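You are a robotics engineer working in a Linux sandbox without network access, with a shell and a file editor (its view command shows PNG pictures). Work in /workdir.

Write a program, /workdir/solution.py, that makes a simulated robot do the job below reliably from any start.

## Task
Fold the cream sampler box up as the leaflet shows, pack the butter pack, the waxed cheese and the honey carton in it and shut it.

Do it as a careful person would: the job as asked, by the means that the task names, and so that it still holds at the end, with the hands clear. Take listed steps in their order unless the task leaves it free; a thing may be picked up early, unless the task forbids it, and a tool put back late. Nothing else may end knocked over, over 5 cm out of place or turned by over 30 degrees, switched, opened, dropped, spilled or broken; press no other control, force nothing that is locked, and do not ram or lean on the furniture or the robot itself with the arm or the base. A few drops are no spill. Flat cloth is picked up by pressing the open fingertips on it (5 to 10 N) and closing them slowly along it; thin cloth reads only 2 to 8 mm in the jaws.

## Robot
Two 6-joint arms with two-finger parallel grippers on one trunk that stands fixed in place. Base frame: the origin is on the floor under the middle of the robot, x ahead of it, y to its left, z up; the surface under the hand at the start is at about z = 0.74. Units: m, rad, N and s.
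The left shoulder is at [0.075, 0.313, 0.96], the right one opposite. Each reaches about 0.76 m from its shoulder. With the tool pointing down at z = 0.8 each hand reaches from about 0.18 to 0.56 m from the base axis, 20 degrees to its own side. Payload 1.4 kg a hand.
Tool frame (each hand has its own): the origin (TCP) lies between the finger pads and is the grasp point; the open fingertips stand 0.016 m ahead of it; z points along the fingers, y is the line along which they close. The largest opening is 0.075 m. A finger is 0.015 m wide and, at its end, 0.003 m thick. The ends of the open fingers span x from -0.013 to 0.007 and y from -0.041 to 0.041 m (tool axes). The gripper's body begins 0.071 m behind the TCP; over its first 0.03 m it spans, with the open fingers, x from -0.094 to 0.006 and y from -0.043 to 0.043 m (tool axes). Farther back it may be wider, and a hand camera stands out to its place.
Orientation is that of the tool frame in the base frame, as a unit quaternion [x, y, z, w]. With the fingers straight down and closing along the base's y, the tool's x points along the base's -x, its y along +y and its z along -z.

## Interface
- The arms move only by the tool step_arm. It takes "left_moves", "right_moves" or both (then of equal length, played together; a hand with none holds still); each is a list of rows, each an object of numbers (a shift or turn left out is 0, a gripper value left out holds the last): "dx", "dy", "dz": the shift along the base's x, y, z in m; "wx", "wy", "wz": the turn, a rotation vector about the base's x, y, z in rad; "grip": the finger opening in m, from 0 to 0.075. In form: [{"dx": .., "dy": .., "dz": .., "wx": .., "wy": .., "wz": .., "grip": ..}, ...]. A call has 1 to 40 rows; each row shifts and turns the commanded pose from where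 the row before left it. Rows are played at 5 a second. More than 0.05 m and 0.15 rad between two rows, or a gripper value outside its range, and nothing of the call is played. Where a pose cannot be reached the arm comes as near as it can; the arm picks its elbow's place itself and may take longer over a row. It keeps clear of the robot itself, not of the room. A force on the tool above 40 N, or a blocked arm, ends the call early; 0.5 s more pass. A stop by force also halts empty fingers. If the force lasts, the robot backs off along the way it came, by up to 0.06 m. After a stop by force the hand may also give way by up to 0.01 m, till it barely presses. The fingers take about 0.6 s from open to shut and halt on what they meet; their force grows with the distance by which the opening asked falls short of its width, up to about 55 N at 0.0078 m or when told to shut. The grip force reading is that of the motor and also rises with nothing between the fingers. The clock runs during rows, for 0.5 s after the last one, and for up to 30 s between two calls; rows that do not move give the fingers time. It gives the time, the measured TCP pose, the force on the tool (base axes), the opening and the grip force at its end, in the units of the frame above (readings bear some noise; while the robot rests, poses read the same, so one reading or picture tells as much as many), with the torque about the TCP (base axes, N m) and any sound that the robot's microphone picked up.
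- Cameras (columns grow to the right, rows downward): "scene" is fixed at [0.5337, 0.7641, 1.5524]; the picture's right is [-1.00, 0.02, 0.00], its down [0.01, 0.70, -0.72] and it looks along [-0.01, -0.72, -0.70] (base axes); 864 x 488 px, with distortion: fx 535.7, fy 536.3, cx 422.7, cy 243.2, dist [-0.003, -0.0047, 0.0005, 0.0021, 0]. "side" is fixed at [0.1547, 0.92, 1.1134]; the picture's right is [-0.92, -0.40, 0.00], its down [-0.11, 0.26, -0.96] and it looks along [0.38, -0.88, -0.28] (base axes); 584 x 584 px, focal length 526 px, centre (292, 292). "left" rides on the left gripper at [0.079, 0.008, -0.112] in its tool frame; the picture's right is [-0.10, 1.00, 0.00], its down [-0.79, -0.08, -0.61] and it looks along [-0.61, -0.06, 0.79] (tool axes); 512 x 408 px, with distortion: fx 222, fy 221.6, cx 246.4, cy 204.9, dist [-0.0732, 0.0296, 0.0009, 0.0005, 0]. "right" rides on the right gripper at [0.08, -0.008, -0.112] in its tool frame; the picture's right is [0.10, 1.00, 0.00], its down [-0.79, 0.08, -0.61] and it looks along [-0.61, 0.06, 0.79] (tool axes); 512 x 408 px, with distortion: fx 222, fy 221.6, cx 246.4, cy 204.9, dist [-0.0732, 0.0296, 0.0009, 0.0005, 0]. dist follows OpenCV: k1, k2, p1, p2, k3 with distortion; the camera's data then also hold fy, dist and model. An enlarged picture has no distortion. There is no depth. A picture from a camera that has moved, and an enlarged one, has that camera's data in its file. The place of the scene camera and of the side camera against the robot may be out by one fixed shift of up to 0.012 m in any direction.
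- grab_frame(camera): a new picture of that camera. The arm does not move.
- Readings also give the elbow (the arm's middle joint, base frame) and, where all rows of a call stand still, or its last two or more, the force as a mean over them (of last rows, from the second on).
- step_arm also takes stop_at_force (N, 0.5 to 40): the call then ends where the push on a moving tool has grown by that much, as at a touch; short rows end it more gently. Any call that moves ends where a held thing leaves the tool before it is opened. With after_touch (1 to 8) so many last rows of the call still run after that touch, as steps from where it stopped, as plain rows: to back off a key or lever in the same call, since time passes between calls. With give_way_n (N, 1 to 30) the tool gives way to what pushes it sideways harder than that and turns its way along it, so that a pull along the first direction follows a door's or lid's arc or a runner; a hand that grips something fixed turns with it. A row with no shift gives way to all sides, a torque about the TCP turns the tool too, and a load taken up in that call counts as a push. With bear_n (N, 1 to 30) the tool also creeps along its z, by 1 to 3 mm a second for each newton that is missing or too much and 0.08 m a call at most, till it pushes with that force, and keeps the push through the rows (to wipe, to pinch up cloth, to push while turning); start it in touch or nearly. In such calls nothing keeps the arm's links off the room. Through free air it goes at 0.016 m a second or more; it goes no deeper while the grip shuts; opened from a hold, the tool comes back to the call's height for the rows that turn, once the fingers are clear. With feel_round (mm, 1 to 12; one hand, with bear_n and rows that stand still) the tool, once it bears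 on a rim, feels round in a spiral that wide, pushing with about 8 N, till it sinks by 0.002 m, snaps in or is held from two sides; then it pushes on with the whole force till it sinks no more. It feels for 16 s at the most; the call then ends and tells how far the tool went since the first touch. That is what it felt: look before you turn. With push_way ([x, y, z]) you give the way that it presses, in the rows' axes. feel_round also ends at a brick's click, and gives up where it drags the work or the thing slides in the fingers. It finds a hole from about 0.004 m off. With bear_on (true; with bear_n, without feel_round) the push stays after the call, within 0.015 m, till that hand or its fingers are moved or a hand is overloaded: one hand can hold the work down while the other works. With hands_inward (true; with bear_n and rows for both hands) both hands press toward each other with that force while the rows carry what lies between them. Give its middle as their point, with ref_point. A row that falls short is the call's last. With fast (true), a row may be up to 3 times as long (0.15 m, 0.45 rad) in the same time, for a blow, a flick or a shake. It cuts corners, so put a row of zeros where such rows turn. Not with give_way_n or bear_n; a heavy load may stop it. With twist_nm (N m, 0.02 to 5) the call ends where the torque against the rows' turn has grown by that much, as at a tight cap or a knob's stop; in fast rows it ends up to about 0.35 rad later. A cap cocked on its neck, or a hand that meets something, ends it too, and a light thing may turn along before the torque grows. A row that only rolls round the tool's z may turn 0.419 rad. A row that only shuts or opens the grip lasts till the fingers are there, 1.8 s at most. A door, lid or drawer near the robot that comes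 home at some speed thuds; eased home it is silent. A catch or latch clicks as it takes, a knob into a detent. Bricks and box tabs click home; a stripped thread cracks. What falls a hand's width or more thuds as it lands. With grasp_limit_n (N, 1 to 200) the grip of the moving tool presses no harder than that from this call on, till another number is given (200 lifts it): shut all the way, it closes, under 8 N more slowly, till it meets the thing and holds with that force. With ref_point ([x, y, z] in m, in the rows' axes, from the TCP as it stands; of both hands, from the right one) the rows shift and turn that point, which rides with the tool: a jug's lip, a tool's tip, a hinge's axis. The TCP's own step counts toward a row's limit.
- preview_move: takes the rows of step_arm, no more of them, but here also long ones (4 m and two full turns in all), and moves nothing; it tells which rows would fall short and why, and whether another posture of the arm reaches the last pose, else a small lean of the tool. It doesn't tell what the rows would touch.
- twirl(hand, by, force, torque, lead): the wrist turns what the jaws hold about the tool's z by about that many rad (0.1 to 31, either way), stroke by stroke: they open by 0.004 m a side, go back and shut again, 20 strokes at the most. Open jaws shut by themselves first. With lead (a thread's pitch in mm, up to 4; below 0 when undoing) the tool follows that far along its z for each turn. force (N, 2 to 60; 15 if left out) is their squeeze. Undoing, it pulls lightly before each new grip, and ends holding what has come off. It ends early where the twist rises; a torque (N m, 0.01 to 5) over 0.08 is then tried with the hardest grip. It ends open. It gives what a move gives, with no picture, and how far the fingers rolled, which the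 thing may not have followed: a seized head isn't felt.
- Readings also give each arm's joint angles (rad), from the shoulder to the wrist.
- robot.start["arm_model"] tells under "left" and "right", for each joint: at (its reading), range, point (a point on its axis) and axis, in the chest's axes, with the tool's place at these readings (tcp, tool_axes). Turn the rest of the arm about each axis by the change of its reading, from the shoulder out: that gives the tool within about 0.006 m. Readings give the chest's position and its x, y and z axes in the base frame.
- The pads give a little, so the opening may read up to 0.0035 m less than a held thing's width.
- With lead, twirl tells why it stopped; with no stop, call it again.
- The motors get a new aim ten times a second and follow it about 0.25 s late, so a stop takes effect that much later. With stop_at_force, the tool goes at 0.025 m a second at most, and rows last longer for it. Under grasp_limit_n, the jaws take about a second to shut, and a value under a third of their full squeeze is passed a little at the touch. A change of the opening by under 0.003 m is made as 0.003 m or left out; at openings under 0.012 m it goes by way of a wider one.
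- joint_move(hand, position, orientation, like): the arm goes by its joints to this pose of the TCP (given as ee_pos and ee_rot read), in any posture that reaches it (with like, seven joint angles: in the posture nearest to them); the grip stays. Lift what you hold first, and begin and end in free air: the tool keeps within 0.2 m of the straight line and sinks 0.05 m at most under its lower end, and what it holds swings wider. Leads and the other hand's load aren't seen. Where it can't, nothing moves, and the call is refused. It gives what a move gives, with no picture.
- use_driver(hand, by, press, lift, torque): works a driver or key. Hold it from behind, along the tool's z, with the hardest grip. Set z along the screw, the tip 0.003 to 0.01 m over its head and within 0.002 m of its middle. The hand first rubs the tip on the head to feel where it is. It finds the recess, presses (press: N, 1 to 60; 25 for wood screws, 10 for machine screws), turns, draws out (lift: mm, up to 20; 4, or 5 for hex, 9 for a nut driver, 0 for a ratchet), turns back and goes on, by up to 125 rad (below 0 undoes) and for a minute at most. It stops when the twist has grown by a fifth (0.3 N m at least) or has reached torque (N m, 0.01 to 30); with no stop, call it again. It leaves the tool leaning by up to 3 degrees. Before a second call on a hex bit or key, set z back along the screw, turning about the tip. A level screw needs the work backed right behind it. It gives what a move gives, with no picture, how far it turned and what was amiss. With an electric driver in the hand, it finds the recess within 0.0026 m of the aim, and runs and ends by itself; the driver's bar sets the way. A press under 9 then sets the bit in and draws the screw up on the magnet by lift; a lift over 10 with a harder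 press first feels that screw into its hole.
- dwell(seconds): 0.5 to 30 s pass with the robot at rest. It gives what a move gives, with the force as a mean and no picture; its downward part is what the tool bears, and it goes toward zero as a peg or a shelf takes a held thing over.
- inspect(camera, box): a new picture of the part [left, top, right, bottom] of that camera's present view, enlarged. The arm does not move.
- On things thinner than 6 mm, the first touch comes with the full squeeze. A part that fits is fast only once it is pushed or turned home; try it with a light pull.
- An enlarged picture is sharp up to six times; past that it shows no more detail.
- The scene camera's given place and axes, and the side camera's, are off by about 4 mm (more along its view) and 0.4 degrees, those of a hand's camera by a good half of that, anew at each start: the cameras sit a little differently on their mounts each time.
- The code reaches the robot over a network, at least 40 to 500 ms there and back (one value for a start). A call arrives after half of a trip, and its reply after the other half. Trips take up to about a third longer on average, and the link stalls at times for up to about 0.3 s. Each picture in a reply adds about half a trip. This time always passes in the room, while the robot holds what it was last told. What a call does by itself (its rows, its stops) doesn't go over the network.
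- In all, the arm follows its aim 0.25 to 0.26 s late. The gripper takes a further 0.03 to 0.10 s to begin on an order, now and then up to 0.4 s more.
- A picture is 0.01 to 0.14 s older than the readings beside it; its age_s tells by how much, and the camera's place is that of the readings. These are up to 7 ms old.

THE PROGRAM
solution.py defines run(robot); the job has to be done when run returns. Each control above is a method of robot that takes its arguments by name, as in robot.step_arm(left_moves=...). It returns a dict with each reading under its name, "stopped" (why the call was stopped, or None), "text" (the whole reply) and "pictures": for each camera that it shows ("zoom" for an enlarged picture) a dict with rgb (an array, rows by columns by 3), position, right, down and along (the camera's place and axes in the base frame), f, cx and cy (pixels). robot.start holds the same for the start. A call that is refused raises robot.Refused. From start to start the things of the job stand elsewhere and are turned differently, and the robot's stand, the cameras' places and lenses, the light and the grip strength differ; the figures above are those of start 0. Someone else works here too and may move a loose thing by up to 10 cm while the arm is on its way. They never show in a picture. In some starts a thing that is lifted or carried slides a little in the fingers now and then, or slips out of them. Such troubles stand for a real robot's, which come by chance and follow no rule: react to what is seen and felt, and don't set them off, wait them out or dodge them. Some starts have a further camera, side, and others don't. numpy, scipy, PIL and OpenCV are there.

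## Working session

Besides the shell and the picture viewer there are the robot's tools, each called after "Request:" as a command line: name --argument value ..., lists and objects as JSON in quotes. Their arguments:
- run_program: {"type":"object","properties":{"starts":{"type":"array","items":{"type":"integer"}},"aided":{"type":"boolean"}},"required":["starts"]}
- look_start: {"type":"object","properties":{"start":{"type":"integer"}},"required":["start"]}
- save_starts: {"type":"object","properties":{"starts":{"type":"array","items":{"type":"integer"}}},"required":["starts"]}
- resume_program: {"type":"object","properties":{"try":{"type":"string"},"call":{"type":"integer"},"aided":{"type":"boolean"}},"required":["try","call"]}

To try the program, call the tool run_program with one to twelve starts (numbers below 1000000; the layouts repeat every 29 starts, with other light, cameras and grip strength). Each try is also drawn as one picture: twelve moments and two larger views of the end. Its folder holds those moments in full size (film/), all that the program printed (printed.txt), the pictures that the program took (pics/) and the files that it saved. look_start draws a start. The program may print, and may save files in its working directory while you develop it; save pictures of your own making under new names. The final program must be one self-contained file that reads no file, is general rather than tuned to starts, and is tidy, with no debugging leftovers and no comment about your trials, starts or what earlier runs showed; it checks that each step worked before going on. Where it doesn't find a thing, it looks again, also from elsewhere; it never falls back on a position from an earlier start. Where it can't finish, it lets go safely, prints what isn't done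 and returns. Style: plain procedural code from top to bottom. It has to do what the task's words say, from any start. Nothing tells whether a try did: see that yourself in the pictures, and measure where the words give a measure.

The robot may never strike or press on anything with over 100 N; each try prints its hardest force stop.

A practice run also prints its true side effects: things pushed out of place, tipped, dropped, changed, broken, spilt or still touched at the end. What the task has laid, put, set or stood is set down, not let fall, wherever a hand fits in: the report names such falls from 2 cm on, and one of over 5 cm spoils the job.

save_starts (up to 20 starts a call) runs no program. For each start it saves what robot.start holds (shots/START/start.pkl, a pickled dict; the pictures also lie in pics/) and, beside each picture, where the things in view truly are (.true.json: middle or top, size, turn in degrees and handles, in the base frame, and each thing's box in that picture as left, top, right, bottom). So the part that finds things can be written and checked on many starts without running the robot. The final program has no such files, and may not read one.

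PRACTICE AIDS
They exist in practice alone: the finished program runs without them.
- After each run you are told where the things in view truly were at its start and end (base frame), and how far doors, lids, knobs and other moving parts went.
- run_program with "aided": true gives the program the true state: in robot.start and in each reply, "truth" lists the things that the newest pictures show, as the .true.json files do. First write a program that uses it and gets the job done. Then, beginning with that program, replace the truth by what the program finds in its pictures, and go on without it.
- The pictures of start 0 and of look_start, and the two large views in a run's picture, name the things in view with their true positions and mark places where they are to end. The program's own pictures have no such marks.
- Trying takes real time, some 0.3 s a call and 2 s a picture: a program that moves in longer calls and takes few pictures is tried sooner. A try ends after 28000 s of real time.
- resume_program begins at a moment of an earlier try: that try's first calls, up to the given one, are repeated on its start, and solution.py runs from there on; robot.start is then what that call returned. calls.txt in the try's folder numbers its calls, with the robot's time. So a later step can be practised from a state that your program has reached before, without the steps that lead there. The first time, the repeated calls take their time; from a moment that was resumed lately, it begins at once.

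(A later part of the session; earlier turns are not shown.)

Request:
run_program --starts '[20,21,22,23,24,25,26,27,28,43]' --aided false

```text
start 20: the program ran to its end; ended at 1236 s after 624 calls; force stops 0; side effects: none; picture: runs/107_start20/film.png
truly, at the start (base frame, m): cream sampler box middle [0.494, 0.036, 0.741], turned -154.0 degrees; butter pack middle [0.579, 0.278, 0.756], turned 32.0 degrees; cream sampler box inside top [0.495, 0.035, 0.743], turned -154.0 degrees; waxed cheese middle [0.242, 0.23, 0.756], turned 90.0 degrees; honey carton middle [0.396, -0.313, 0.756], turned 48.0 degrees; cream sampler box right side middle [0.38, -0.02, 0.741], turned to 0.0 degrees (shut 90.0, open 0.0); cream sampler box right front ear middle [0.339, 0.064, 0.741], turned to -0.0 degrees (shut 90.0, open 0.0); cream sampler box right back ear middle [0.421, -0.102, 0.741], turned to 0.0 degrees (shut 90.0, open 0.0); cream sampler box inner wall middle [0.428, 0.171, 0.741], turned to -0.0 degrees (shut 90.0, open 0.0); cream sampler box wall top middle [0.441, 0.145, 0.741], turned to -0.0 degrees (shut 90.0, open 0.0); cream sampler box front wall middle [0.454, 0.119, 0.741], turned to -0.0 degrees (shut 90.0, open 0.0); cream sampler box right lid wing middle [0.47, -0.178, 0.741], turned to 0.0 degrees (shut 90.0, open 0.0); cream sampler box back wall middle [0.535, -0.046, 0.741], turned to -0.0 degrees (shut 90.0, open 0.0); cream sampler box left front ear middle [0.568, 0.175, 0.741], turned to -0.0 degrees (shut 90.0, open 0.0); cream sampler box lid middle [0.573, -0.125, 0.741], turned to -0.0 degrees (shut 90.0, open 0.0); cream sampler box left side middle [0.608, 0.092, 0.741], turned to 0.0 degrees (shut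 90.0, open 0.0)
truly, at the end (base frame, m): cream sampler box middle [0.357, -0.049, 0.741], turned -3.0 degrees; butter pack middle [0.354, -0.044, 0.759], turned 87.0 degrees; cream sampler box inside top [0.357, -0.047, 0.743], turned -3.0 degrees; waxed cheese middle [0.299, -0.041, 0.759], turned 86.0 degrees; honey carton middle [0.414, -0.046, 0.759], turned 177.0 degrees; cream sampler box wall top middle [0.354, -0.112, 0.793], turned to 86.3 degrees (shut 90.0, open 0.0); cream sampler box left front ear middle [0.281, -0.109, 0.767], turned to 89.6 degrees (shut 90.0, open 0.0); cream sampler box front wall middle [0.354, -0.115, 0.767], turned to 89.4 degrees (shut 90.0, open 0.0); cream sampler box inner wall middle [0.354, -0.108, 0.768], turned to 92.9 degrees (shut 90.0, open 0.0); cream sampler box lid flap middle [0.354, -0.104, 0.768], turned to 85.7 degrees (shut 90.0, open 0.0); cream sampler box right front ear middle [0.426, -0.115, 0.767], turned to 89.6 degrees (shut 90.0, open 0.0); cream sampler box lid middle [0.357, -0.042, 0.791], turned to 94.0 degrees (shut 90.0, open 0.0); cream sampler box left side middle [0.255, -0.044, 0.767], turned to 89.5 degrees (shut 90.0, open 0.0); cream sampler box left lid wing middle [0.262, -0.04, 0.772], turned to 95.2 degrees (shut 90.0, open 0.0); cream sampler box left back ear middle [0.286, 0.018, 0.767], turned to 89.5 degrees (shut 90.0, open 0.0); cream sampler box back wall middle [0.36, 0.019, 0.767], turned to 87.6 degrees (shut 90.0, open 0.0)
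truly, parts that move: cream sampler box right side turns from 90 (shut) to 0 (open) degrees: 0 at the start, 0 to 142.7 on the way, 89.5 at the end; cream sampler box right front ear turns from 90 (shut) to 0 (open) degrees: -0 at the start, -18.3 to 149.6 on the way, 89.6 at the end; cream sampler box right back ear turns from 90 (shut) to 0 (open) degrees: 0 at the start, -18.3 to 172 on the way, 89.4 at the end; cream sampler box inner wall turns from 90 (shut) to 0 (open) degrees: -0 at the start, -0.5 to 110.2 on the way, 92.9 at the end; cream sampler box wall top turns from 90 (shut) to 0 (open) degrees: -0 at the start, -0 to 111.1 on the way, 86.3 at the end; cream sampler box front wall turns from 90 (shut) to 0 (open) degrees: -0 at the start, -0.1 to 91.4 on the way, 89.4 at the end; cream sampler box right lid wing turns from 90 (shut) to 0 (open) degrees: 0 at the start, 0 to 169.5 on the way, 96 at the end; cream sampler box back wall turns from 90 (shut) to 0 (open) degrees: -0 at the start, -7.7 to 90.7 on the way, 87.6 at the end
fold_side: the left side stands at 2 degrees
The box is folded, packed and shut.

start 21: the program ran to its end; ended at 1311 s after 595 calls; force stops 0; side effects: none; picture: runs/107_start21/film.png
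truly, at the start (base frame, m): cream sampler box middle [0.445, -0.017, 0.741], turned -101.0 degrees; butter pack middle [0.555, 0.235, 0.756], turned 55.0 degrees; cream sampler box inside top [0.447, -0.017, 0.743], turned -101.0 degrees; waxed cheese middle [0.307, 0.197, 0.756], turned 53.0 degrees; honey carton middle [0.346, -0.343, 0.756], turned -98.0 degrees; cream sampler box right front ear middle [0.329, -0.123, 0.741], turned to -0.0 degrees (shut 90.0, open 0.0); cream sampler box left front ear middle [0.379, 0.126, 0.741], turned to -0.0 degrees (shut 90.0, open 0.0); cream sampler box right side middle [0.42, -0.142, 0.741], turned to 0.0 degrees (shut 90.0, open 0.0); cream sampler box left side middle [0.47, 0.108, 0.741], turned to 0.0 degrees (shut 90.0, open 0.0); cream sampler box wall top middle [0.326, 0.007, 0.741], turned to -0.0 degrees (shut 90.0, open 0.0); cream sampler box front wall middle [0.354, 0.001, 0.741], turned to -0.0 degrees (shut 90.0, open 0.0); cream sampler box inner wall middle [0.298, 0.013, 0.741], turned to -0.0 degrees (shut 90.0, open 0.0); cream sampler box right back ear middle [0.51, -0.16, 0.741], turned to 0.0 degrees (shut 90.0, open 0.0); cream sampler box left back ear middle [0.56, 0.089, 0.741], turned to 0.0 degrees (shut 90.0, open 0.0); cream sampler box back wall middle [0.535, -0.035, 0.741], turned to -0.0 degrees (shut 90.0, open 0.0); cream sampler box right lid wing middle [0.601, -0.167, 0.741], turned to 0.0 degrees (shut 90.0, open 0.0)
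truly, at the end (base frame, m): cream sampler box middle [0.363, -0.052, 0.741], turned -2.0 degrees; butter pack middle [0.36, -0.046, 0.759], turned 88.0 degrees; cream sampler box inside top [0.363, -0.05, 0.743], turned -2.0 degrees; waxed cheese middle [0.304, -0.046, 0.759], turned 56.0 degrees; honey carton middle [0.421, -0.05, 0.759], turned 87.0 degrees; cream sampler box wall top middle [0.361, -0.115, 0.793], turned to 86.5 degrees (shut 90.0, open 0.0); cream sampler box left front ear middle [0.289, -0.113, 0.767], turned to 89.6 degrees (shut 90.0, open 0.0); cream sampler box front wall middle [0.361, -0.118, 0.767], turned to 89.4 degrees (shut 90.0, open 0.0); cream sampler box inner wall middle [0.361, -0.111, 0.768], turned to 92.7 degrees (shut 90.0, open 0.0); cream sampler box lid flap middle [0.361, -0.107, 0.77], turned to 86.8 degrees (shut 90.0, open 0.0); cream sampler box right front ear middle [0.433, -0.117, 0.767], turned to 89.6 degrees (shut 90.0, open 0.0); cream sampler box lid middle [0.364, -0.045, 0.792], turned to 92.9 degrees (shut 90.0, open 0.0); cream sampler box left lid wing middle [0.268, -0.044, 0.773], turned to 95.4 degrees (shut 90.0, open 0.0); cream sampler box left side middle [0.262, -0.048, 0.767], turned to 89.3 degrees (shut 90.0, open 0.0); cream sampler box left back ear middle [0.292, 0.014, 0.767], turned to 89.6 degrees (shut 90.0, open 0.0); cream sampler box back wall middle [0.366, 0.016, 0.767], turned to 87.6 degrees (shut 90.0, open 0.0)
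truly, parts that move: cream sampler box right front ear turns from 90 (shut) to 0 (open) degrees: -0 at the start, -19.4 to 149.9 on the way, 89.6 at the end; cream sampler box left front ear turns from 90 (shut) to 0 (open) degrees: -0 at the start, -19 to 149.1 on the way, 89.6 at the end; cream sampler box right side turns from 90 (shut) to 0 (open) degrees: 0 at the start, 0 to 143.1 on the way, 89.9 at the end; cream sampler box left side turns from 90 (shut) to 0 (open) degrees: 0 at the start, 0 to 142.9 on the way, 89.3 at the end; cream sampler box wall top turns from 90 (shut) to 0 (open) degrees: -0 at the start, -0 to 105.5 on the way, 86.5 at the end; cream sampler box front wall turns from 90 (shut) to 0 (open) degrees: -0 at the start, -0.1 to 91.6 on the way, 89.4 at the end; cream sampler box inner wall turns from 90 (shut) to 0 (open) degrees: -0 at the start, -1.1 to 110.2 on the way, 92.7 at the end; cream sampler box right back ear turns from 90 (shut) to 0 (open) degrees: 0 at the start, -19.4 to 172.1 on the way, 89.5 at the end
The box is folded, packed and shut.

start 22: the program ran to its end; ended at 1264 s after 641 calls; force stops 1, the hardest at 40 N; side effects: none; picture: runs/107_start22/film.png
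truly, at the start (base frame, m): cream sampler box middle [0.362, -0.095, 0.741], turned -97.0 degrees; butter pack middle [0.55, 0.135, 0.756], turned -103.0 degrees; cream sampler box inside top [0.364, -0.095, 0.743], turned -97.0 degrees; waxed cheese middle [0.293, 0.182, 0.756], turned -16.0 degrees; honey carton middle [0.385, -0.311, 0.756], turned 114.0 degrees; cream sampler box right side middle [0.347, -0.221, 0.741], turned to 0.0 degrees (shut 90.0, open 0.0); cream sampler box right back ear middle [0.439, -0.231, 0.741], turned to 0.0 degrees (shut 90.0, open 0.0); cream sampler box back wall middle [0.454, -0.105, 0.741], turned to -0.0 degrees (shut 90.0, open 0.0); cream sampler box right front ear middle [0.256, -0.21, 0.741], turned to -0.0 degrees (shut 90.0, open 0.0); cream sampler box front wall middle [0.271, -0.084, 0.741], turned to -0.0 degrees (shut 90.0, open 0.0); cream sampler box left front ear middle [0.286, 0.043, 0.741], turned to -0.0 degrees (shut 90.0, open 0.0); cream sampler box wall top middle [0.242, -0.08, 0.741], turned to -0.0 degrees (shut 90.0, open 0.0); cream sampler box left side middle [0.377, 0.032, 0.741], turned to 0.0 degrees (shut 90.0, open 0.0); cream sampler box inner wall middle [0.214, -0.077, 0.741], turned to -0.0 degrees (shut 90.0, open 0.0); cream sampler box right lid wing middle [0.53, -0.231, 0.741], turned to 0.0 degrees (shut 90.0, open 0.0); cream sampler box lid middle [0.54, -0.116, 0.741], turned to -0.0 degrees (shut 90.0, open 0.0)
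truly, at the end (base frame, m): cream sampler box middle [0.358, -0.044, 0.741], turned -2.0 degrees; butter pack middle [0.355, -0.038, 0.759], turned -92.0 degrees; cream sampler box inside top [0.358, -0.043, 0.743], turned -2.0 degrees; waxed cheese middle [0.298, -0.037, 0.759], turned -19.0 degrees; honey carton middle [0.416, -0.044, 0.759], turned -92.0 degrees; cream sampler box wall top middle [0.356, -0.108, 0.793], turned to 86.8 degrees (shut 90.0, open 0.0); cream sampler box left front ear middle [0.283, -0.105, 0.767], turned to 89.6 degrees (shut 90.0, open 0.0); cream sampler box front wall middle [0.356, -0.111, 0.767], turned to 89.4 degrees (shut 90.0, open 0.0); cream sampler box inner wall middle [0.356, -0.104, 0.768], turned to 92.4 degrees (shut 90.0, open 0.0); cream sampler box lid flap middle [0.356, -0.099, 0.769], turned to 86.1 degrees (shut 90.0, open 0.0); cream sampler box right front ear middle [0.428, -0.11, 0.767], turned to 89.6 degrees (shut 90.0, open 0.0); cream sampler box lid middle [0.358, -0.037, 0.791], turned to 93.6 degrees (shut 90.0, open 0.0); cream sampler box left side middle [0.256, -0.041, 0.767], turned to 89.5 degrees (shut 90.0, open 0.0); cream sampler box left lid wing middle [0.262, -0.037, 0.772], turned to 94.7 degrees (shut 90.0, open 0.0); cream sampler box left back ear middle [0.286, 0.021, 0.767], turned to 89.4 degrees (shut 90.0, open 0.0); cream sampler box back wall middle [0.36, 0.023, 0.767], turned to 87.6 degrees (shut 90.0, open 0.0)
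truly, parts that move: cream sampler box right side turns from 90 (shut) to 0 (open) degrees: 0 at the start, 0 to 145.2 on the way, 90.2 at the end; cream sampler box right back ear turns from 90 (shut) to 0 (open) degrees: 0 at the start, -25 to 172 on the way, 89.5 at the end; cream sampler box back wall turns from 90 (shut) to 0 (open) degrees: -0 at the start, -6 to 90.6 on the way, 87.6 at the end; cream sampler box right front ear turns from 90 (shut) to 0 (open) degrees: -0 at the start, -25.1 to 149.8 on the way, 89.6 at the end; cream sampler box front wall turns from 90 (shut) to 0 (open) degrees: -0 at the start, -0.2 to 91.4 on the way, 89.4 at the end; cream sampler box left front ear turns from 90 (shut) to 0 (open) degrees: -0 at the start, -26.9 to 148.9 on the way, 89.6 at the end; cream sampler box wall top turns from 90 (shut) to 0 (open) degrees: -0 at the start, -0 to 108.1 on the way, 86.8 at the end; cream sampler box left side turns from 90 (shut) to 0 (open) degrees: 0 at the start, 0 to 145.8 on the way, 89.5 at the end
shut: stopped in row 1 (left hand): the force on the tool passed its limit at 40 N (the readings are from after the stop); the commanded pose is now the measured one
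The box is folded, packed and shut.

start 23: the program ran to its end; ended at 1406 s after 600 calls; force stops 0; side effects: none; picture: runs/107_start23/film.png
truly, at the start (base frame, m): cream sampler box middle [0.379, -0.027, 0.741], turned -92.0 degrees; butter pack middle [0.527, 0.201, 0.756], turned 123.0 degrees; cream sampler box inside top [0.38, -0.027, 0.743], turned -92.0 degrees; waxed cheese middle [0.268, 0.279, 0.756], turned 160.0 degrees; honey carton middle [0.482, -0.322, 0.756], turned -176.0 degrees; cream sampler box right front ear middle [0.282, -0.151, 0.741], turned to -0.0 degrees (shut 90.0, open 0.0); cream sampler box right side middle [0.374, -0.154, 0.741], turned to 0.0 degrees (shut 90.0, open 0.0); cream sampler box front wall middle [0.286, -0.024, 0.741], turned to -0.0 degrees (shut 90.0, open 0.0); cream sampler box wall top middle [0.258, -0.023, 0.741], turned to -0.0 degrees (shut 90.0, open 0.0); cream sampler box inner wall middle [0.229, -0.022, 0.741], turned to -0.0 degrees (shut 90.0, open 0.0); cream sampler box left front ear middle [0.29, 0.103, 0.741], turned to -0.0 degrees (shut 90.0, open 0.0); cream sampler box right back ear middle [0.466, -0.157, 0.741], turned to 0.0 degrees (shut 90.0, open 0.0); cream sampler box left side middle [0.383, 0.1, 0.741], turned to 0.0 degrees (shut 90.0, open 0.0); cream sampler box back wall middle [0.471, -0.03, 0.741], turned to -0.0 degrees (shut 90.0, open 0.0); cream sampler box left back ear middle [0.474, 0.097, 0.741], turned to 0.0 degrees (shut 90.0, open 0.0); cream sampler box right lid wing middle [0.557, -0.149, 0.741], turned to 0.0 degrees (shut 90.0, open 0.0)
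truly, at the end (base frame, m): cream sampler box middle [0.383, -0.047, 0.741], turned -2.0 degrees; butter pack middle [0.383, -0.042, 0.759], turned -92.0 degrees; cream sampler box inside top [0.383, -0.046, 0.743], turned -2.0 degrees; waxed cheese middle [0.329, -0.042, 0.759], turned 159.0 degrees; honey carton middle [0.438, -0.043, 0.759], turned -2.0 degrees; cream sampler box wall top middle [0.381, -0.111, 0.793], turned to 87.0 degrees (shut 90.0, open 0.0); cream sampler box left front ear middle [0.309, -0.109, 0.767], turned to 89.6 degrees (shut 90.0, open 0.0); cream sampler box front wall middle [0.381, -0.114, 0.767], turned to 89.4 degrees (shut 90.0, open 0.0); cream sampler box inner wall middle [0.381, -0.107, 0.768], turned to 92.2 degrees (shut 90.0, open 0.0); cream sampler box lid flap middle [0.382, -0.103, 0.77], turned to 86.7 degrees (shut 90.0, open 0.0); cream sampler box right front ear middle [0.453, -0.113, 0.767], turned to 89.6 degrees (shut 90.0, open 0.0); cream sampler box lid middle [0.383, -0.04, 0.792], turned to 93.0 degrees (shut 90.0, open 0.0); cream sampler box left lid wing middle [0.288, -0.04, 0.773], turned to 93.8 degrees (shut 90.0, open 0.0); cream sampler box left side middle [0.281, -0.044, 0.767], turned to 89.4 degrees (shut 90.0, open 0.0); cream sampler box left back ear middle [0.312, 0.018, 0.767], turned to 89.5 degrees (shut 90.0, open 0.0); cream sampler box back wall middle [0.385, 0.02, 0.767], turned to 87.6 degrees (shut 90.0, open 0.0)
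truly, parts that move: cream sampler box right front ear turns from 90 (shut) to 0 (open) degrees: -0 at the start, -23 to 149.9 on the way, 89.6 at the end; cream sampler box right side turns from 90 (shut) to 0 (open) degrees: 0 at the start, 0 to 144.4 on the way, 90.5 at the end; cream sampler box front wall turns from 90 (shut) to 0 (open) degrees: -0 at the start, -0.2 to 91.9 on the way, 89.4 at the end; cream sampler box wall top turns from 90 (shut) to 0 (open) degrees: -0 at the start, -0 to 110.8 on the way, 87 at the end; cream sampler box inner wall turns from 90 (shut) to 0 (open) degrees: -0 at the start, -1.1 to 109.7 on the way, 92.2 at the end; cream sampler box left front ear turns from 90 (shut) to 0 (open) degrees: -0 at the start, -21.1 to 149.2 on the way, 89.6 at the end; cream sampler box right back ear turns from 90 (shut) to 0 (open) degrees: 0 at the start, -23 to 172 on the way, 89.5 at the end; cream sampler box left side turns from 90 (shut) to 0 (open) degrees: 0 at the start, 0 to 143.7 on the way, 89.4 at the end
The box is folded, packed and shut.

start 24: the program ran to its end; ended at 1253 s after 614 calls; force stops 0; side effects: none; picture: runs/107_start24/film.png
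truly, at the start (base frame, m): cream sampler box middle [0.458, 0.014, 0.741], turned -86.0 degrees; butter pack middle [0.523, 0.224, 0.756], turned 88.0 degrees; cream sampler box inside top [0.46, 0.015, 0.743], turned -86.0 degrees; waxed cheese middle [0.418, 0.341, 0.756], turned -165.0 degrees; honey carton middle [0.669, -0.197, 0.756], turned 117.0 degrees; cream sampler box left front ear middle [0.358, 0.135, 0.741], turned to -0.0 degrees (shut 90.0, open 0.0); cream sampler box left side middle [0.45, 0.141, 0.741], turned to 0.0 degrees (shut 90.0, open 0.0); cream sampler box front wall middle [0.366, 0.008, 0.741], turned to -0.0 degrees (shut 90.0, open 0.0); cream sampler box wall top middle [0.337, 0.006, 0.741], turned to -0.0 degrees (shut 90.0, open 0.0); cream sampler box inner wall middle [0.309, 0.004, 0.741], turned to -0.0 degrees (shut 90.0, open 0.0); cream sampler box left back ear middle [0.541, 0.147, 0.741], turned to 0.0 degrees (shut 90.0, open 0.0); cream sampler box right front ear middle [0.375, -0.119, 0.741], turned to -0.0 degrees (shut 90.0, open 0.0); cream sampler box back wall middle [0.55, 0.021, 0.741], turned to -0.0 degrees (shut 90.0, open 0.0); cream sampler box right side middle [0.467, -0.112, 0.741], turned to 0.0 degrees (shut 90.0, open 0.0); cream sampler box left lid wing middle [0.632, 0.142, 0.741], turned to 0.0 degrees (shut 90.0, open 0.0); cream sampler box lid middle [0.637, 0.026, 0.741], turned to -0.0 degrees (shut 90.0, open 0.0)
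truly, at the end (base frame, m): cream sampler box middle [0.372, -0.053, 0.741], turned -2.0 degrees; butter pack middle [0.372, -0.052, 0.759], turned 88.0 degrees; cream sampler box inside top [0.372, -0.051, 0.743], turned -2.0 degrees; waxed cheese middle [0.313, -0.044, 0.759], turned -166.0 degrees; honey carton middle [0.43, -0.05, 0.759], turned 177.0 degrees; cream sampler box wall top middle [0.369, -0.117, 0.793], turned to 87.3 degrees (shut 90.0, open 0.0); cream sampler box left front ear middle [0.297, -0.113, 0.767], turned to 89.6 degrees (shut 90.0, open 0.0); cream sampler box front wall middle [0.369, -0.12, 0.767], turned to 89.4 degrees (shut 90.0, open 0.0); cream sampler box inner wall middle [0.369, -0.113, 0.768], turned to 91.9 degrees (shut 90.0, open 0.0); cream sampler box lid flap middle [0.369, -0.108, 0.769], turned to 86.5 degrees (shut 90.0, open 0.0); cream sampler box right front ear middle [0.441, -0.119, 0.767], turned to 89.6 degrees (shut 90.0, open 0.0); cream sampler box lid middle [0.372, -0.046, 0.791], turned to 93.3 degrees (shut 90.0, open 0.0); cream sampler box left lid wing middle [0.276, -0.045, 0.772], turned to 93.6 degrees (shut 90.0, open 0.0); cream sampler box left side middle [0.27, -0.049, 0.767], turned to 89.5 degrees (shut 90.0, open 0.0); cream sampler box left back ear middle [0.301, 0.012, 0.767], turned to 92.3 degrees (shut 90.0, open 0.0); cream sampler box back wall middle [0.375, 0.014, 0.767], turned to 87.9 degrees (shut 90.0, open 0.0)
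truly, parts that move: cream sampler box left front ear turns from 90 (shut) to 0 (open) degrees: -0 at the start, -19 to 148.7 on the way, 89.6 at the end; cream sampler box left side turns from 90 (shut) to 0 (open) degrees: 0 at the start, 0 to 142.9 on the way, 89.5 at the end; cream sampler box front wall turns from 90 (shut) to 0 (open) degrees: -0 at the start, -0.2 to 91.9 on the way, 89.4 at the end; cream sampler box wall top turns from 90 (shut) to 0 (open) degrees: -0 at the start, -0 to 110.6 on the way, 87.3 at the end; cream sampler box inner wall turns from 90 (shut) to 0 (open) degrees: -0 at the start, -1.2 to 111.3 on the way, 91.9 at the end; cream sampler box left back ear turns from 90 (shut) to 0 (open) degrees: 0 at the start, -19 to 172 on the way, 92.3 at the end; cream sampler box right front ear turns from 90 (shut) to 0 (open) degrees: -0 at the start, -18.7 to 149.7 on the way, 89.6 at the end; cream sampler box back wall turns from 90 (shut) to 0 (open) degrees: -0 at the start, -5.9 to 90.6 on the way, 87.9 at the end
clear_table: the butter pack is not in the fingers
The box is folded, packed and shut.

start 25: the program ran to its end; ended at 1343 s after 612 calls; force stops 0; side effects: none; picture: runs/107_start25/film.png
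truly, at the start (base frame, m): cream sampler box middle [0.442, -0.08, 0.741], turned -142.0 degrees; butter pack middle [0.498, 0.183, 0.756], turned 31.0 degrees; cream sampler box inside top [0.443, -0.081, 0.743], turned -142.0 degrees; waxed cheese middle [0.252, 0.202, 0.756], turned -74.0 degrees; honey carton middle [0.282, -0.318, 0.756], turned 99.0 degrees; cream sampler box right side middle [0.342, -0.158, 0.741], turned to 0.0 degrees (shut 90.0, open 0.0); cream sampler box right front ear middle [0.285, -0.086, 0.741], turned to -0.0 degrees (shut 90.0, open 0.0); cream sampler box right back ear middle [0.399, -0.23, 0.741], turned to 0.0 degrees (shut 90.0, open 0.0); cream sampler box front wall middle [0.385, -0.007, 0.741], turned to -0.0 degrees (shut 90.0, open 0.0); cream sampler box inner wall middle [0.349, 0.038, 0.741], turned to -0.0 degrees (shut 90.0, open 0.0); cream sampler box wall top middle [0.367, 0.015, 0.741], turned to -0.0 degrees (shut 90.0, open 0.0); cream sampler box back wall middle [0.499, -0.152, 0.741], turned to -0.0 degrees (shut 90.0, open 0.0); cream sampler box right lid wing middle [0.464, -0.295, 0.741], turned to 0.0 degrees (shut 90.0, open 0.0); cream sampler box left front ear middle [0.484, 0.072, 0.741], turned to -0.0 degrees (shut 90.0, open 0.0); cream sampler box lid middle [0.553, -0.22, 0.741], turned to -0.0 degrees (shut 90.0, open 0.0); cream sampler box left side middle [0.542, -0.001, 0.741], turned to 0.0 degrees (shut 90.0, open 0.0)
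truly, at the end (base frame, m): cream sampler box middle [0.361, -0.044, 0.741], turned -2.0 degrees; butter pack middle [0.359, -0.04, 0.759], turned 88.0 degrees; cream sampler box inside top [0.361, -0.042, 0.743], turned -2.0 degrees; waxed cheese middle [0.303, -0.038, 0.759], turned -70.0 degrees; honey carton middle [0.414, -0.042, 0.759], turned -93.0 degrees; cream sampler box wall top middle [0.359, -0.107, 0.793], turned to 87.2 degrees (shut 90.0, open 0.0); cream sampler box left front ear middle [0.286, -0.104, 0.767], turned to 89.6 degrees (shut 90.0, open 0.0); cream sampler box front wall middle [0.359, -0.111, 0.767], turned to 89.4 degrees (shut 90.0, open 0.0); cream sampler box inner wall middle [0.359, -0.104, 0.768], turned to 92.1 degrees (shut 90.0, open 0.0); cream sampler box lid flap middle [0.359, -0.099, 0.768], turned to 85.6 degrees (shut 90.0, open 0.0); cream sampler box right front ear middle [0.431, -0.11, 0.767], turned to 89.6 degrees (shut 90.0, open 0.0); cream sampler box lid middle [0.361, -0.037, 0.791], turned to 94.1 degrees (shut 90.0, open 0.0); cream sampler box left side middle [0.26, -0.04, 0.767], turned to 89.7 degrees (shut 90.0, open 0.0); cream sampler box left lid wing middle [0.266, -0.036, 0.772], turned to 95.1 degrees (shut 90.0, open 0.0); cream sampler box left back ear middle [0.29, 0.022, 0.767], turned to 89.6 degrees (shut 90.0, open 0.0); cream sampler box back wall middle [0.364, 0.024, 0.767], turned to 87.7 degrees (shut 90.0, open 0.0)
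truly, parts that move: cream sampler box right side turns from 90 (shut) to 0 (open) degrees: 0 at the start, 0 to 145.5 on the way, 89.6 at the end; cream sampler box right front ear turns from 90 (shut) to 0 (open) degrees: -0 at the start, -26 to 150.1 on the way, 89.6 at the end; cream sampler box right back ear turns from 90 (shut) to 0 (open) degrees: 0 at the start, -26 to 172.1 on the way, 89.5 at the end; cream sampler box front wall turns from 90 (shut) to 0 (open) degrees: -0 at the start, -0.2 to 91.7 on the way, 89.4 at the end; cream sampler box inner wall turns from 90 (shut) to 0 (open) degrees: -0 at the start, -1.1 to 110 on the way, 92.1 at the end; cream sampler box wall top turns from 90 (shut) to 0 (open) degrees: -0 at the start, -0 to 98.5 on the way, 87.2 at the end; cream sampler box back wall turns from 90 (shut) to 0 (open) degrees: -0 at the start, -7.7 to 90.7 on the way, 87.7 at the end; cream sampler box right lid wing turns from 90 (shut) to 0 (open) degrees: 0 at the start, 0 to 170.7 on the way, 96.2 at the end
The box is folded, packed and shut.

start 26: the program ran to its end; ended at 1390 s after 645 calls; force stops 0; side effects: none; picture: runs/107_start26/film.png
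truly, at the start (base frame, m): cream sampler box middle [0.413, -0.03, 0.741], turned -39.0 degrees; butter pack middle [0.32, 0.246, 0.756], turned -165.0 degrees; cream sampler box inside top [0.414, -0.029, 0.743], turned -39.0 degrees; waxed cheese middle [0.426, 0.325, 0.756], turned 158.0 degrees; honey carton middle [0.585, -0.21, 0.756], turned -144.0 degrees; cream sampler box left back ear middle [0.371, 0.121, 0.741], turned to 0.0 degrees (shut 90.0, open 0.0); cream sampler box left side middle [0.313, 0.049, 0.741], turned to 0.0 degrees (shut 90.0, open 0.0); cream sampler box left lid wing middle [0.436, 0.184, 0.741], turned to 0.0 degrees (shut 90.0, open 0.0); cream sampler box left front ear middle [0.256, -0.023, 0.741], turned to -0.0 degrees (shut 90.0, open 0.0); cream sampler box back wall middle [0.47, 0.042, 0.741], turned to -0.0 degrees (shut 90.0, open 0.0); cream sampler box lid middle [0.525, 0.11, 0.741], turned to -0.0 degrees (shut 90.0, open 0.0); cream sampler box inner wall middle [0.32, -0.147, 0.741], turned to -0.0 degrees (shut 90.0, open 0.0); cream sampler box front wall middle [0.355, -0.102, 0.741], turned to -0.0 degrees (shut 90.0, open 0.0); cream sampler box right front ear middle [0.454, -0.182, 0.741], turned to -0.0 degrees (shut 90.0, open 0.0); cream sampler box lid flap middle [0.576, 0.174, 0.741], turned to 0.0 degrees (shut 90.0, open 0.0); cream sampler box wall top middle [0.337, -0.125, 0.741], turned to -0.0 degrees (shut 90.0, open 0.0)
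truly, at the end (base frame, m): cream sampler box middle [0.338, -0.051, 0.741], turned -2.0 degrees; butter pack middle [0.336, -0.047, 0.759], turned -91.0 degrees; cream sampler box inside top [0.338, -0.049, 0.743], turned -2.0 degrees; waxed cheese middle [0.282, -0.046, 0.759], turned 156.0 degrees; honey carton middle [0.394, -0.051, 0.759], turned -92.0 degrees; cream sampler box wall top middle [0.336, -0.114, 0.793], turned to 88.1 degrees (shut 90.0, open 0.0); cream sampler box left front ear middle [0.264, -0.112, 0.767], turned to 89.6 degrees (shut 90.0, open 0.0); cream sampler box front wall middle [0.336, -0.117, 0.767], turned to 89.4 degrees (shut 90.0, open 0.0); cream sampler box inner wall middle [0.336, -0.11, 0.768], turned to 91.1 degrees (shut 90.0, open 0.0); cream sampler box lid flap middle [0.336, -0.106, 0.769], turned to 86.4 degrees (shut 90.0, open 0.0); cream sampler box right front ear middle [0.408, -0.116, 0.767], turned to 89.6 degrees (shut 90.0, open 0.0); cream sampler box lid middle [0.338, -0.044, 0.791], turned to 93.3 degrees (shut 90.0, open 0.0); cream sampler box left lid wing middle [0.243, -0.043, 0.773], turned to 95.2 degrees (shut 90.0, open 0.0); cream sampler box left side middle [0.236, -0.048, 0.767], turned to 89.4 degrees (shut 90.0, open 0.0); cream sampler box left back ear middle [0.266, 0.015, 0.767], turned to 89.4 degrees (shut 90.0, open 0.0); cream sampler box back wall middle [0.34, 0.017, 0.767], turned to 87.6 degrees (shut 90.0, open 0.0)
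truly, parts that move: cream sampler box left back ear turns from 90 (shut) to 0 (open) degrees: 0 at the start, -25.5 to 172 on the way, 89.4 at the end; cream sampler box left side turns from 90 (shut) to 0 (open) degrees: 0 at the start, 0 to 145.3 on the way, 89.4 at the end; cream sampler box left lid wing turns from 90 (shut) to 0 (open) degrees: 0 at the start, 0 to 168.7 on the way, 95.2 at the end; cream sampler box left front ear turns from 90 (shut) to 0 (open) degrees: -0 at the start, -25.6 to 149 on the way, 89.6 at the end; cream sampler box back wall turns from 90 (shut) to 0 (open) degrees: -0 at the start, -3.4 to 90.7 on the way, 87.6 at the end; cream sampler box lid turns from 90 (shut) to 0 (open) degrees: -0 at the start, -0.7 to 93.4 on the way, 93.3 at the end; cream sampler box inner wall turns from 90 (shut) to 0 (open) degrees: -0 at the start, -0.5 to 110.4 on the way, 91.1 at the end; cream sampler box front wall turns from 90 (shut) to 0 (open) degrees: -0 at the start, -0.2 to 91.2 on the way, 89.4 at the end
The box is folded, packed and shut.

start 27: the program ran to its end; ended at 1201 s after 640 calls; force stops 0; side effects: none; picture: runs/107_start27/film.png
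truly, at the start (base frame, m): cream sampler box middle [0.441, 0.045, 0.741], turned -117.0 degrees; butter pack middle [0.502, 0.243, 0.756], turned -25.0 degrees; cream sampler box inside top [0.442, 0.045, 0.743], turned -117.0 degrees; waxed cheese middle [0.258, 0.253, 0.756], turned -122.0 degrees; honey carton middle [0.543, -0.212, 0.756], turned 167.0 degrees; cream sampler box right front ear middle [0.3, -0.025, 0.741], turned to -0.0 degrees (shut 90.0, open 0.0); cream sampler box right side middle [0.382, -0.068, 0.741], turned to 0.0 degrees (shut 90.0, open 0.0); cream sampler box right back ear middle [0.464, -0.109, 0.741], turned to 0.0 degrees (shut 90.0, open 0.0); cream sampler box front wall middle [0.359, 0.088, 0.741], turned to -0.0 degrees (shut 90.0, open 0.0); cream sampler box inner wall middle [0.308, 0.114, 0.741], turned to -0.0 degrees (shut 90.0, open 0.0); cream sampler box wall top middle [0.333, 0.101, 0.741], turned to -0.0 degrees (shut 90.0, open 0.0); cream sampler box left front ear middle [0.417, 0.201, 0.741], turned to -0.0 degrees (shut 90.0, open 0.0); cream sampler box back wall middle [0.523, 0.003, 0.741], turned to -0.0 degrees (shut 90.0, open 0.0); cream sampler box right lid wing middle [0.549, -0.141, 0.741], turned to 0.0 degrees (shut 90.0, open 0.0); cream sampler box left side middle [0.499, 0.158, 0.741], turned to 0.0 degrees (shut 90.0, open 0.0); cream sampler box lid middle [0.6, -0.037, 0.741], turned to -0.0 degrees (shut 90.0, open 0.0)
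truly, at the end (base frame, m): cream sampler box middle [0.359, -0.052, 0.741], turned -2.0 degrees; butter pack middle [0.357, -0.047, 0.759], turned 88.0 degrees; cream sampler box inside top [0.359, -0.05, 0.743], turned -2.0 degrees; waxed cheese middle [0.304, -0.047, 0.759], turned -127.0 degrees; honey carton middle [0.416, -0.05, 0.759], turned -92.0 degrees; cream sampler box wall top middle [0.357, -0.115, 0.793], turned to 86.7 degrees (shut 90.0, open 0.0); cream sampler box left front ear middle [0.285, -0.113, 0.767], turned to 89.6 degrees (shut 90.0, open 0.0); cream sampler box front wall middle [0.357, -0.119, 0.767], turned to 89.4 degrees (shut 90.0, open 0.0); cream sampler box inner wall middle [0.357, -0.112, 0.768], turned to 92.5 degrees (shut 90.0, open 0.0); cream sampler box lid flap middle [0.357, -0.107, 0.768], turned to 85.8 degrees (shut 90.0, open 0.0); cream sampler box right front ear middle [0.429, -0.118, 0.767], turned to 89.6 degrees (shut 90.0, open 0.0); cream sampler box lid middle [0.359, -0.045, 0.791], turned to 94.0 degrees (shut 90.0, open 0.0); cream sampler box left side middle [0.258, -0.049, 0.767], turned to 89.6 degrees (shut 90.0, open 0.0); cream sampler box left lid wing middle [0.264, -0.044, 0.772], turned to 93.6 degrees (shut 90.0, open 0.0); cream sampler box left back ear middle [0.288, 0.014, 0.767], turned to 89.6 degrees (shut 90.0, open 0.0); cream sampler box back wall middle [0.361, 0.016, 0.767], turned to 87.6 degrees (shut 90.0, open 0.0)
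truly, parts that move: cream sampler box right front ear turns from 90 (shut) to 0 (open) degrees: -0 at the start, -19.5 to 149.4 on the way, 89.6 at the end; cream sampler box right side turns from 90 (shut) to 0 (open) degrees: 0 at the start, -0.2 to 143.1 on the way, 90.1 at the end; cream sampler box right back ear turns from 90 (shut) to 0 (open) degrees: 0 at the start, -19.5 to 172.1 on the way, 89.5 at the end; cream sampler box front wall turns from 90 (shut) to 0 (open) degrees: -0 at the start, -0.2 to 90.5 on the way, 89.4 at the end; cream sampler box inner wall turns from 90 (shut) to 0 (open) degrees: -0 at the start, -0 to 111.2 on the way, 92.5 at the end; cream sampler box wall top turns from 90 (shut) to 0 (open) degrees: -0 at the start, -0 to 110.5 on the way, 86.7 at the end; cream sampler box left front ear turns from 90 (shut) to 0 (open) degrees: -0 at the start, -22.4 to 149.4 on the way, 89.6 at the end; cream sampler box back wall turns from 90 (shut) to 0 (open) degrees: -0 at the start, -7.2 to 90.6 on the way, 87.6 at the end
fold_side: the right side stands at 2 degrees
pack: a finger has landed on the butter pack
The box is folded, packed and shut.

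start 28: the program ran to its end; ended at 1332 s after 671 calls; force stops 0; side effects: none; picture: runs/107_start28/film.png
truly, at the start (base frame, m): cream sampler box middle [0.379, 0.017, 0.741], turned -113.0 degrees; butter pack middle [0.491, 0.225, 0.756], turned -2.0 degrees; cream sampler box inside top [0.381, 0.017, 0.743], turned -113.0 degrees; waxed cheese middle [0.278, 0.261, 0.756], turned -168.0 degrees; honey carton middle [0.2, -0.209, 0.756], turned 3.0 degrees; cream sampler box right side middle [0.329, -0.099, 0.741], turned to 0.0 degrees (shut 90.0, open 0.0); cream sampler box right front ear middle [0.244, -0.063, 0.741], turned to -0.0 degrees (shut 90.0, open 0.0); cream sampler box right back ear middle [0.413, -0.136, 0.741], turned to 0.0 degrees (shut 90.0, open 0.0); cream sampler box front wall middle [0.294, 0.054, 0.741], turned to -0.0 degrees (shut 90.0, open 0.0); cream sampler box back wall middle [0.464, -0.019, 0.741], turned to -0.0 degrees (shut 90.0, open 0.0); cream sampler box left front ear middle [0.344, 0.171, 0.741], turned to -0.0 degrees (shut 90.0, open 0.0); cream sampler box right lid wing middle [0.5, -0.161, 0.741], turned to 0.0 degrees (shut 90.0, open 0.0); cream sampler box wall top middle [0.268, 0.065, 0.741], turned to -0.0 degrees (shut 90.0, open 0.0); cream sampler box inner wall middle [0.242, 0.077, 0.741], turned to -0.0 degrees (shut 90.0, open 0.0); cream sampler box left side middle [0.429, 0.134, 0.741], turned to 0.0 degrees (shut 90.0, open 0.0); cream sampler box lid middle [0.544, -0.054, 0.741], turned to -0.0 degrees (shut 90.0, open 0.0)
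truly, at the end (base frame, m): cream sampler box middle [0.366, -0.044, 0.741], turned -1.0 degrees; butter pack middle [0.364, -0.04, 0.759], turned 89.0 degrees; cream sampler box inside top [0.366, -0.042, 0.743], turned -1.0 degrees; waxed cheese middle [0.311, -0.041, 0.759], turned -169.0 degrees; honey carton middle [0.421, -0.04, 0.759], turned 179.0 degrees; cream sampler box wall top middle [0.366, -0.107, 0.793], turned to 87.4 degrees (shut 90.0, open 0.0); cream sampler box left front ear middle [0.294, -0.106, 0.767], turned to 89.6 degrees (shut 90.0, open 0.0); cream sampler box front wall middle [0.366, -0.11, 0.767], turned to 89.4 degrees (shut 90.0, open 0.0); cream sampler box inner wall middle [0.366, -0.103, 0.768], turned to 91.8 degrees (shut 90.0, open 0.0); cream sampler box lid flap middle [0.366, -0.099, 0.766], turned to 85.0 degrees (shut 90.0, open 0.0); cream sampler box right front ear middle [0.438, -0.108, 0.767], turned to 89.6 degrees (shut 90.0, open 0.0); cream sampler box lid middle [0.367, -0.037, 0.79], turned to 94.7 degrees (shut 90.0, open 0.0); cream sampler box left side middle [0.265, -0.042, 0.767], turned to 89.8 degrees (shut 90.0, open 0.0); cream sampler box left lid wing middle [0.271, -0.038, 0.771], turned to 94.1 degrees (shut 90.0, open 0.0); cream sampler box left back ear middle [0.294, 0.02, 0.767], turned to 91.4 degrees (shut 90.0, open 0.0); cream sampler box back wall middle [0.367, 0.024, 0.767], turned to 87.9 degrees (shut 90.0, open 0.0)
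truly, parts that move: cream sampler box right side turns from 90 (shut) to 0 (open) degrees: 0 at the start, 0 to 143.7 on the way, 90.2 at the end; cream sampler box right front ear turns from 90 (shut) to 0 (open) degrees: -0 at the start, -21.2 to 149.9 on the way, 89.6 at the end; cream sampler box right back ear turns from 90 (shut) to 0 (open) degrees: 0 at the start, -21.2 to 172.1 on the way, 91.5 at the end; cream sampler box front wall turns from 90 (shut) to 0 (open) degrees: -0 at the start, -0.1 to 91.1 on the way, 89.4 at the end; cream sampler box back wall turns from 90 (shut) to 0 (open) degrees: -0 at the start, -7.6 to 90.6 on the way, 87.9 at the end; cream sampler box left front ear turns from 90 (shut) to 0 (open) degrees: -0 at the start, -27.9 to 149.1 on the way, 89.6 at the end; cream sampler box right lid wing turns from 90 (shut) to 0 (open) degrees: 0 at the start, 0 to 163.8 on the way, 93.8 at the end; cream sampler box wall top turns from 90 (shut) to 0 (open) degrees: -0 at the start, -0 to 111 on the way, 87.4 at the end
fold_front: the front wall stands at 51 degrees
The box is folded, packed and shut.

start 43: the program ran to its end; ended at 1206 s after 607 calls; force stops 0; side effects: none; picture: runs/107_start43/film.png
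truly, at the start (base frame, m): cream sampler box middle [0.404, -0.069, 0.741], turned -70.0 degrees; butter pack middle [0.475, 0.182, 0.756], turned 150.0 degrees; cream sampler box inside top [0.406, -0.068, 0.743], turned -70.0 degrees; waxed cheese middle [0.303, 0.246, 0.756], turned 58.0 degrees; honey carton middle [0.406, -0.309, 0.756], turned -151.0 degrees; cream sampler box right front ear middle [0.362, -0.22, 0.741], turned to -0.0 degrees (shut 90.0, open 0.0); cream sampler box left side middle [0.36, 0.05, 0.741], turned to 0.0 degrees (shut 90.0, open 0.0); cream sampler box left front ear middle [0.273, 0.018, 0.741], turned to -0.0 degrees (shut 90.0, open 0.0); cream sampler box front wall middle [0.318, -0.101, 0.741], turned to -0.0 degrees (shut 90.0, open 0.0); cream sampler box wall top middle [0.291, -0.111, 0.741], turned to -0.0 degrees (shut 90.0, open 0.0); cream sampler box right side middle [0.448, -0.188, 0.741], turned to 0.0 degrees (shut 90.0, open 0.0); cream sampler box inner wall middle [0.264, -0.121, 0.741], turned to -0.0 degrees (shut 90.0, open 0.0); cream sampler box left back ear middle [0.446, 0.082, 0.741], turned to 0.0 degrees (shut 90.0, open 0.0); cream sampler box right back ear middle [0.534, -0.156, 0.741], turned to 0.0 degrees (shut 90.0, open 0.0); cream sampler box left lid wing middle [0.535, 0.103, 0.741], turned to 0.0 degrees (shut 90.0, open 0.0); cream sampler box back wall middle [0.491, -0.037, 0.741], turned to -0.0 degrees (shut 90.0, open 0.0)
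truly, at the end (base frame, m): cream sampler box middle [0.375, -0.055, 0.741], turned -1.0 degrees; butter pack middle [0.375, -0.049, 0.759], turned -91.0 degrees; cream sampler box inside top [0.375, -0.053, 0.743], turned -1.0 degrees; waxed cheese middle [0.317, -0.047, 0.759], turned 62.0 degrees; honey carton middle [0.431, -0.049, 0.759], turned -1.0 degrees; cream sampler box wall top middle [0.374, -0.118, 0.793], turned to 84.7 degrees (shut 90.0, open 0.0); cream sampler box left front ear middle [0.302, -0.117, 0.767], turned to 89.6 degrees (shut 90.0, open 0.0); cream sampler box front wall middle [0.374, -0.121, 0.767], turned to 89.5 degrees (shut 90.0, open 0.0); cream sampler box inner wall middle [0.374, -0.114, 0.768], turned to 94.5 degrees (shut 90.0, open 0.0); cream sampler box lid flap middle [0.374, -0.11, 0.768], turned to 85.9 degrees (shut 90.0, open 0.0); cream sampler box right front ear middle [0.446, -0.119, 0.767], turned to 89.6 degrees (shut 90.0, open 0.0); cream sampler box lid middle [0.376, -0.048, 0.791], turned to 93.9 degrees (shut 90.0, open 0.0); cream sampler box left side middle [0.274, -0.053, 0.767], turned to 89.5 degrees (shut 90.0, open 0.0); cream sampler box left lid wing middle [0.28, -0.048, 0.772], turned to 94.4 degrees (shut 90.0, open 0.0); cream sampler box left back ear middle [0.304, 0.01, 0.767], turned to 89.6 degrees (shut 90.0, open 0.0); cream sampler box right lid wing middle [0.47, -0.052, 0.772], turned to 96.8 degrees (shut 90.0, open 0.0)
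truly, parts that move: cream sampler box right front ear turns from 90 (shut) to 0 (open) degrees: -0 at the start, -24.8 to 149.2 on the way, 89.6 at the end; cream sampler box left side turns from 90 (shut) to 0 (open) degrees: 0 at the start, 0 to 143.7 on the way, 89.5 at the end; cream sampler box left front ear turns from 90 (shut) to 0 (open) degrees: -0 at the start, -21.1 to 149.6 on the way, 89.6 at the end; cream sampler box front wall turns from 90 (shut) to 0 (open) degrees: -0 at the start, -0 to 92.2 on the way, 89.5 at the end; cream sampler box wall top turns from 90 (shut) to 0 (open) degrees: -0 at the start, -0 to 98.7 on the way, 84.7 at the end; cream sampler box right side turns from 90 (shut) to 0 (open) degrees: 0 at the start, 0 to 145.1 on the way, 90.3 at the end; cream sampler box inner wall turns from 90 (shut) to 0 (open) degrees: -0 at the start, -0.8 to 109.8 on the way, 94.5 at the end; cream sampler box left back ear turns from 90 (shut) to 0 (open) degrees: 0 at the start, -21.1 to 172.1 on the way, 89.6 at the end
The box is folded, packed and shut.
```

```bash
cd /workdir; cmp solution.py v/main.py && echo same; ls runs/107_start22 runs/107_start22/film; for s in 20 21 22 23 24 25 26 27 28 43; do echo "$s: $(tr '\n' '|' < runs/107_start$s/printed.txt | cut -c1-200)"; done
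```

```text
same
runs/107_start22:
calls.txt
film
film.png
pics
printed.txt
solution.py

runs/107_start22/film:
00_0s.png
01_38s.png
02_76s.png
03_133s.png
04_194s.png
05_290s.png
06_423s.png
07_588s.png
08_765s.png
09_944s.png
10_1104s.png
11_1264s.png
20: fold_side: the left side stands at 2 degrees|The box is folded, packed and shut.|
21: The box is folded, packed and shut.|
22: shut: stopped in row 1 (left hand): the force on the tool passed its limit at 40 N (the readings are from after the stop); the commanded pose is now the measured one|The box is folded, packed and shut
23: The box is folded, packed and shut.|
24: clear_table: the butter pack is not in the fingers|The box is folded, packed and shut.|
25: The box is folded, packed and shut.|
26: The box is folded, packed and shut.|
27: fold_side: the right side stands at 2 degrees|pack: a finger has landed on the butter pack|The box is folded, packed and shut.|
28: fold_front: the front wall stands at 51 degrees|The box is folded, packed and shut.|
43: The box is folded, packed and shut.|
```

View /workdir/runs/107_start22/film.png

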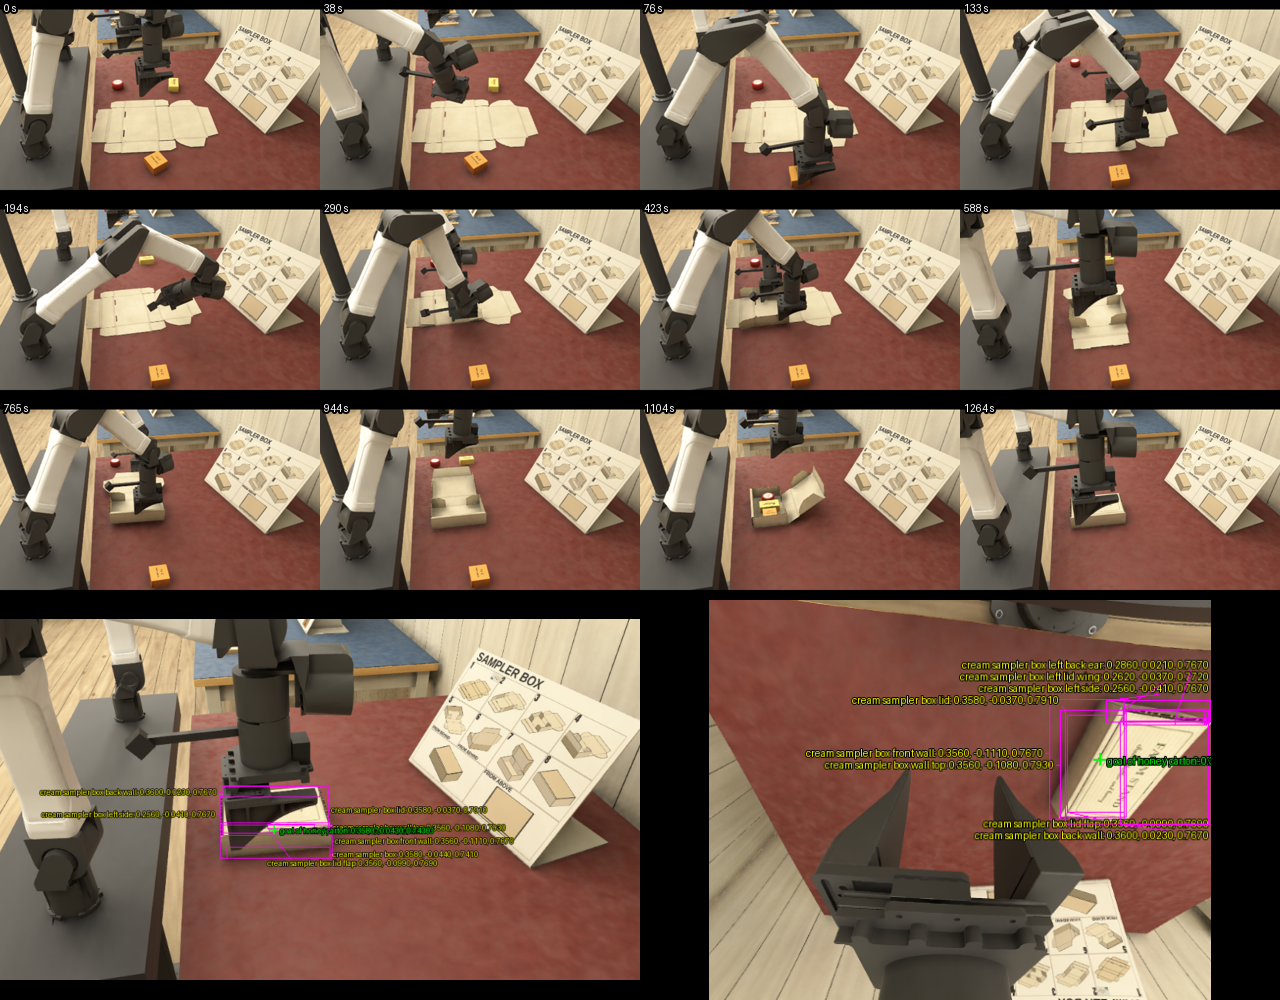

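```bash
cd /workdir; ls runs/107_start22/pics | tail -8; grep -n -i "stop\|joint_move" runs/107_start22/calls.txt | tail -8 | cut -c1-200; tail -45 runs/107_start22/calls.txt | cut -c1-130 | head -30; python - <<'E'
import glob,cv2,numpy as np
rows=[]
for s in [20,21,22,23,24,25,26,27,28,43]:
    p=sorted(f for f in glob.glob(f'/workdir/runs/107_start{s}/pics/*.png'))
    ims=[cv2.imread(f) for f in (p[-5],p[-1])]
    im=np.vstack([cv2.resize(i[20:330,70:450],(304,248)) for i in ims])
    cv2.putText(im,str(s),(4,20),0,0.7,(0,255,0),2); rows.append(im)
cv2.imwrite('/workdir/w/a.png',np.vstack([np.hstack(rows[:5]),np.hstack(rows[5:])]))
E
```

```text
650_left.json
650_left.png
654_right.json
654_right.png
658_left.json
658_left.png
698_left.json
698_left.png
4:4 5.8 s joint_move
5:5 7.2 s joint_move
585:585 1164.9 s joint_move
586:586 1166.3 s joint_move
597 1183.0 s grab_frame
598 1185.4 s step_arm
599 1187.5 s step_arm
600 1188.6 s step_arm
601 1188.7 s grab_frame
602 1191.5 s step_arm
603 1195.2 s step_arm
604 1198.1 s step_arm
605 1201.8 s step_arm
606 1204.7 s step_arm
607 1207.0 s step_arm
608 1208.9 s step_arm
609 1210.0 s step_arm
610 1211.1 s step_arm
611 1212.4 s step_arm
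612 1213.7 s step_arm
613 1214.7 s step_arm
614 1215.8 s step_arm
615 1216.9 s step_arm
616 1217.9 s step_arm
617 1219.0 s step_arm
618 1220.1 s step_arm
619 1221.2 s step_arm
620 1222.2 s step_arm
621 1223.3 s step_arm
622 1224.4 s step_arm
623 1225.5 s step_arm
624 1226.6 s step_arm
625 1227.6 s step_arm
626 1228.9 s step_arm
```

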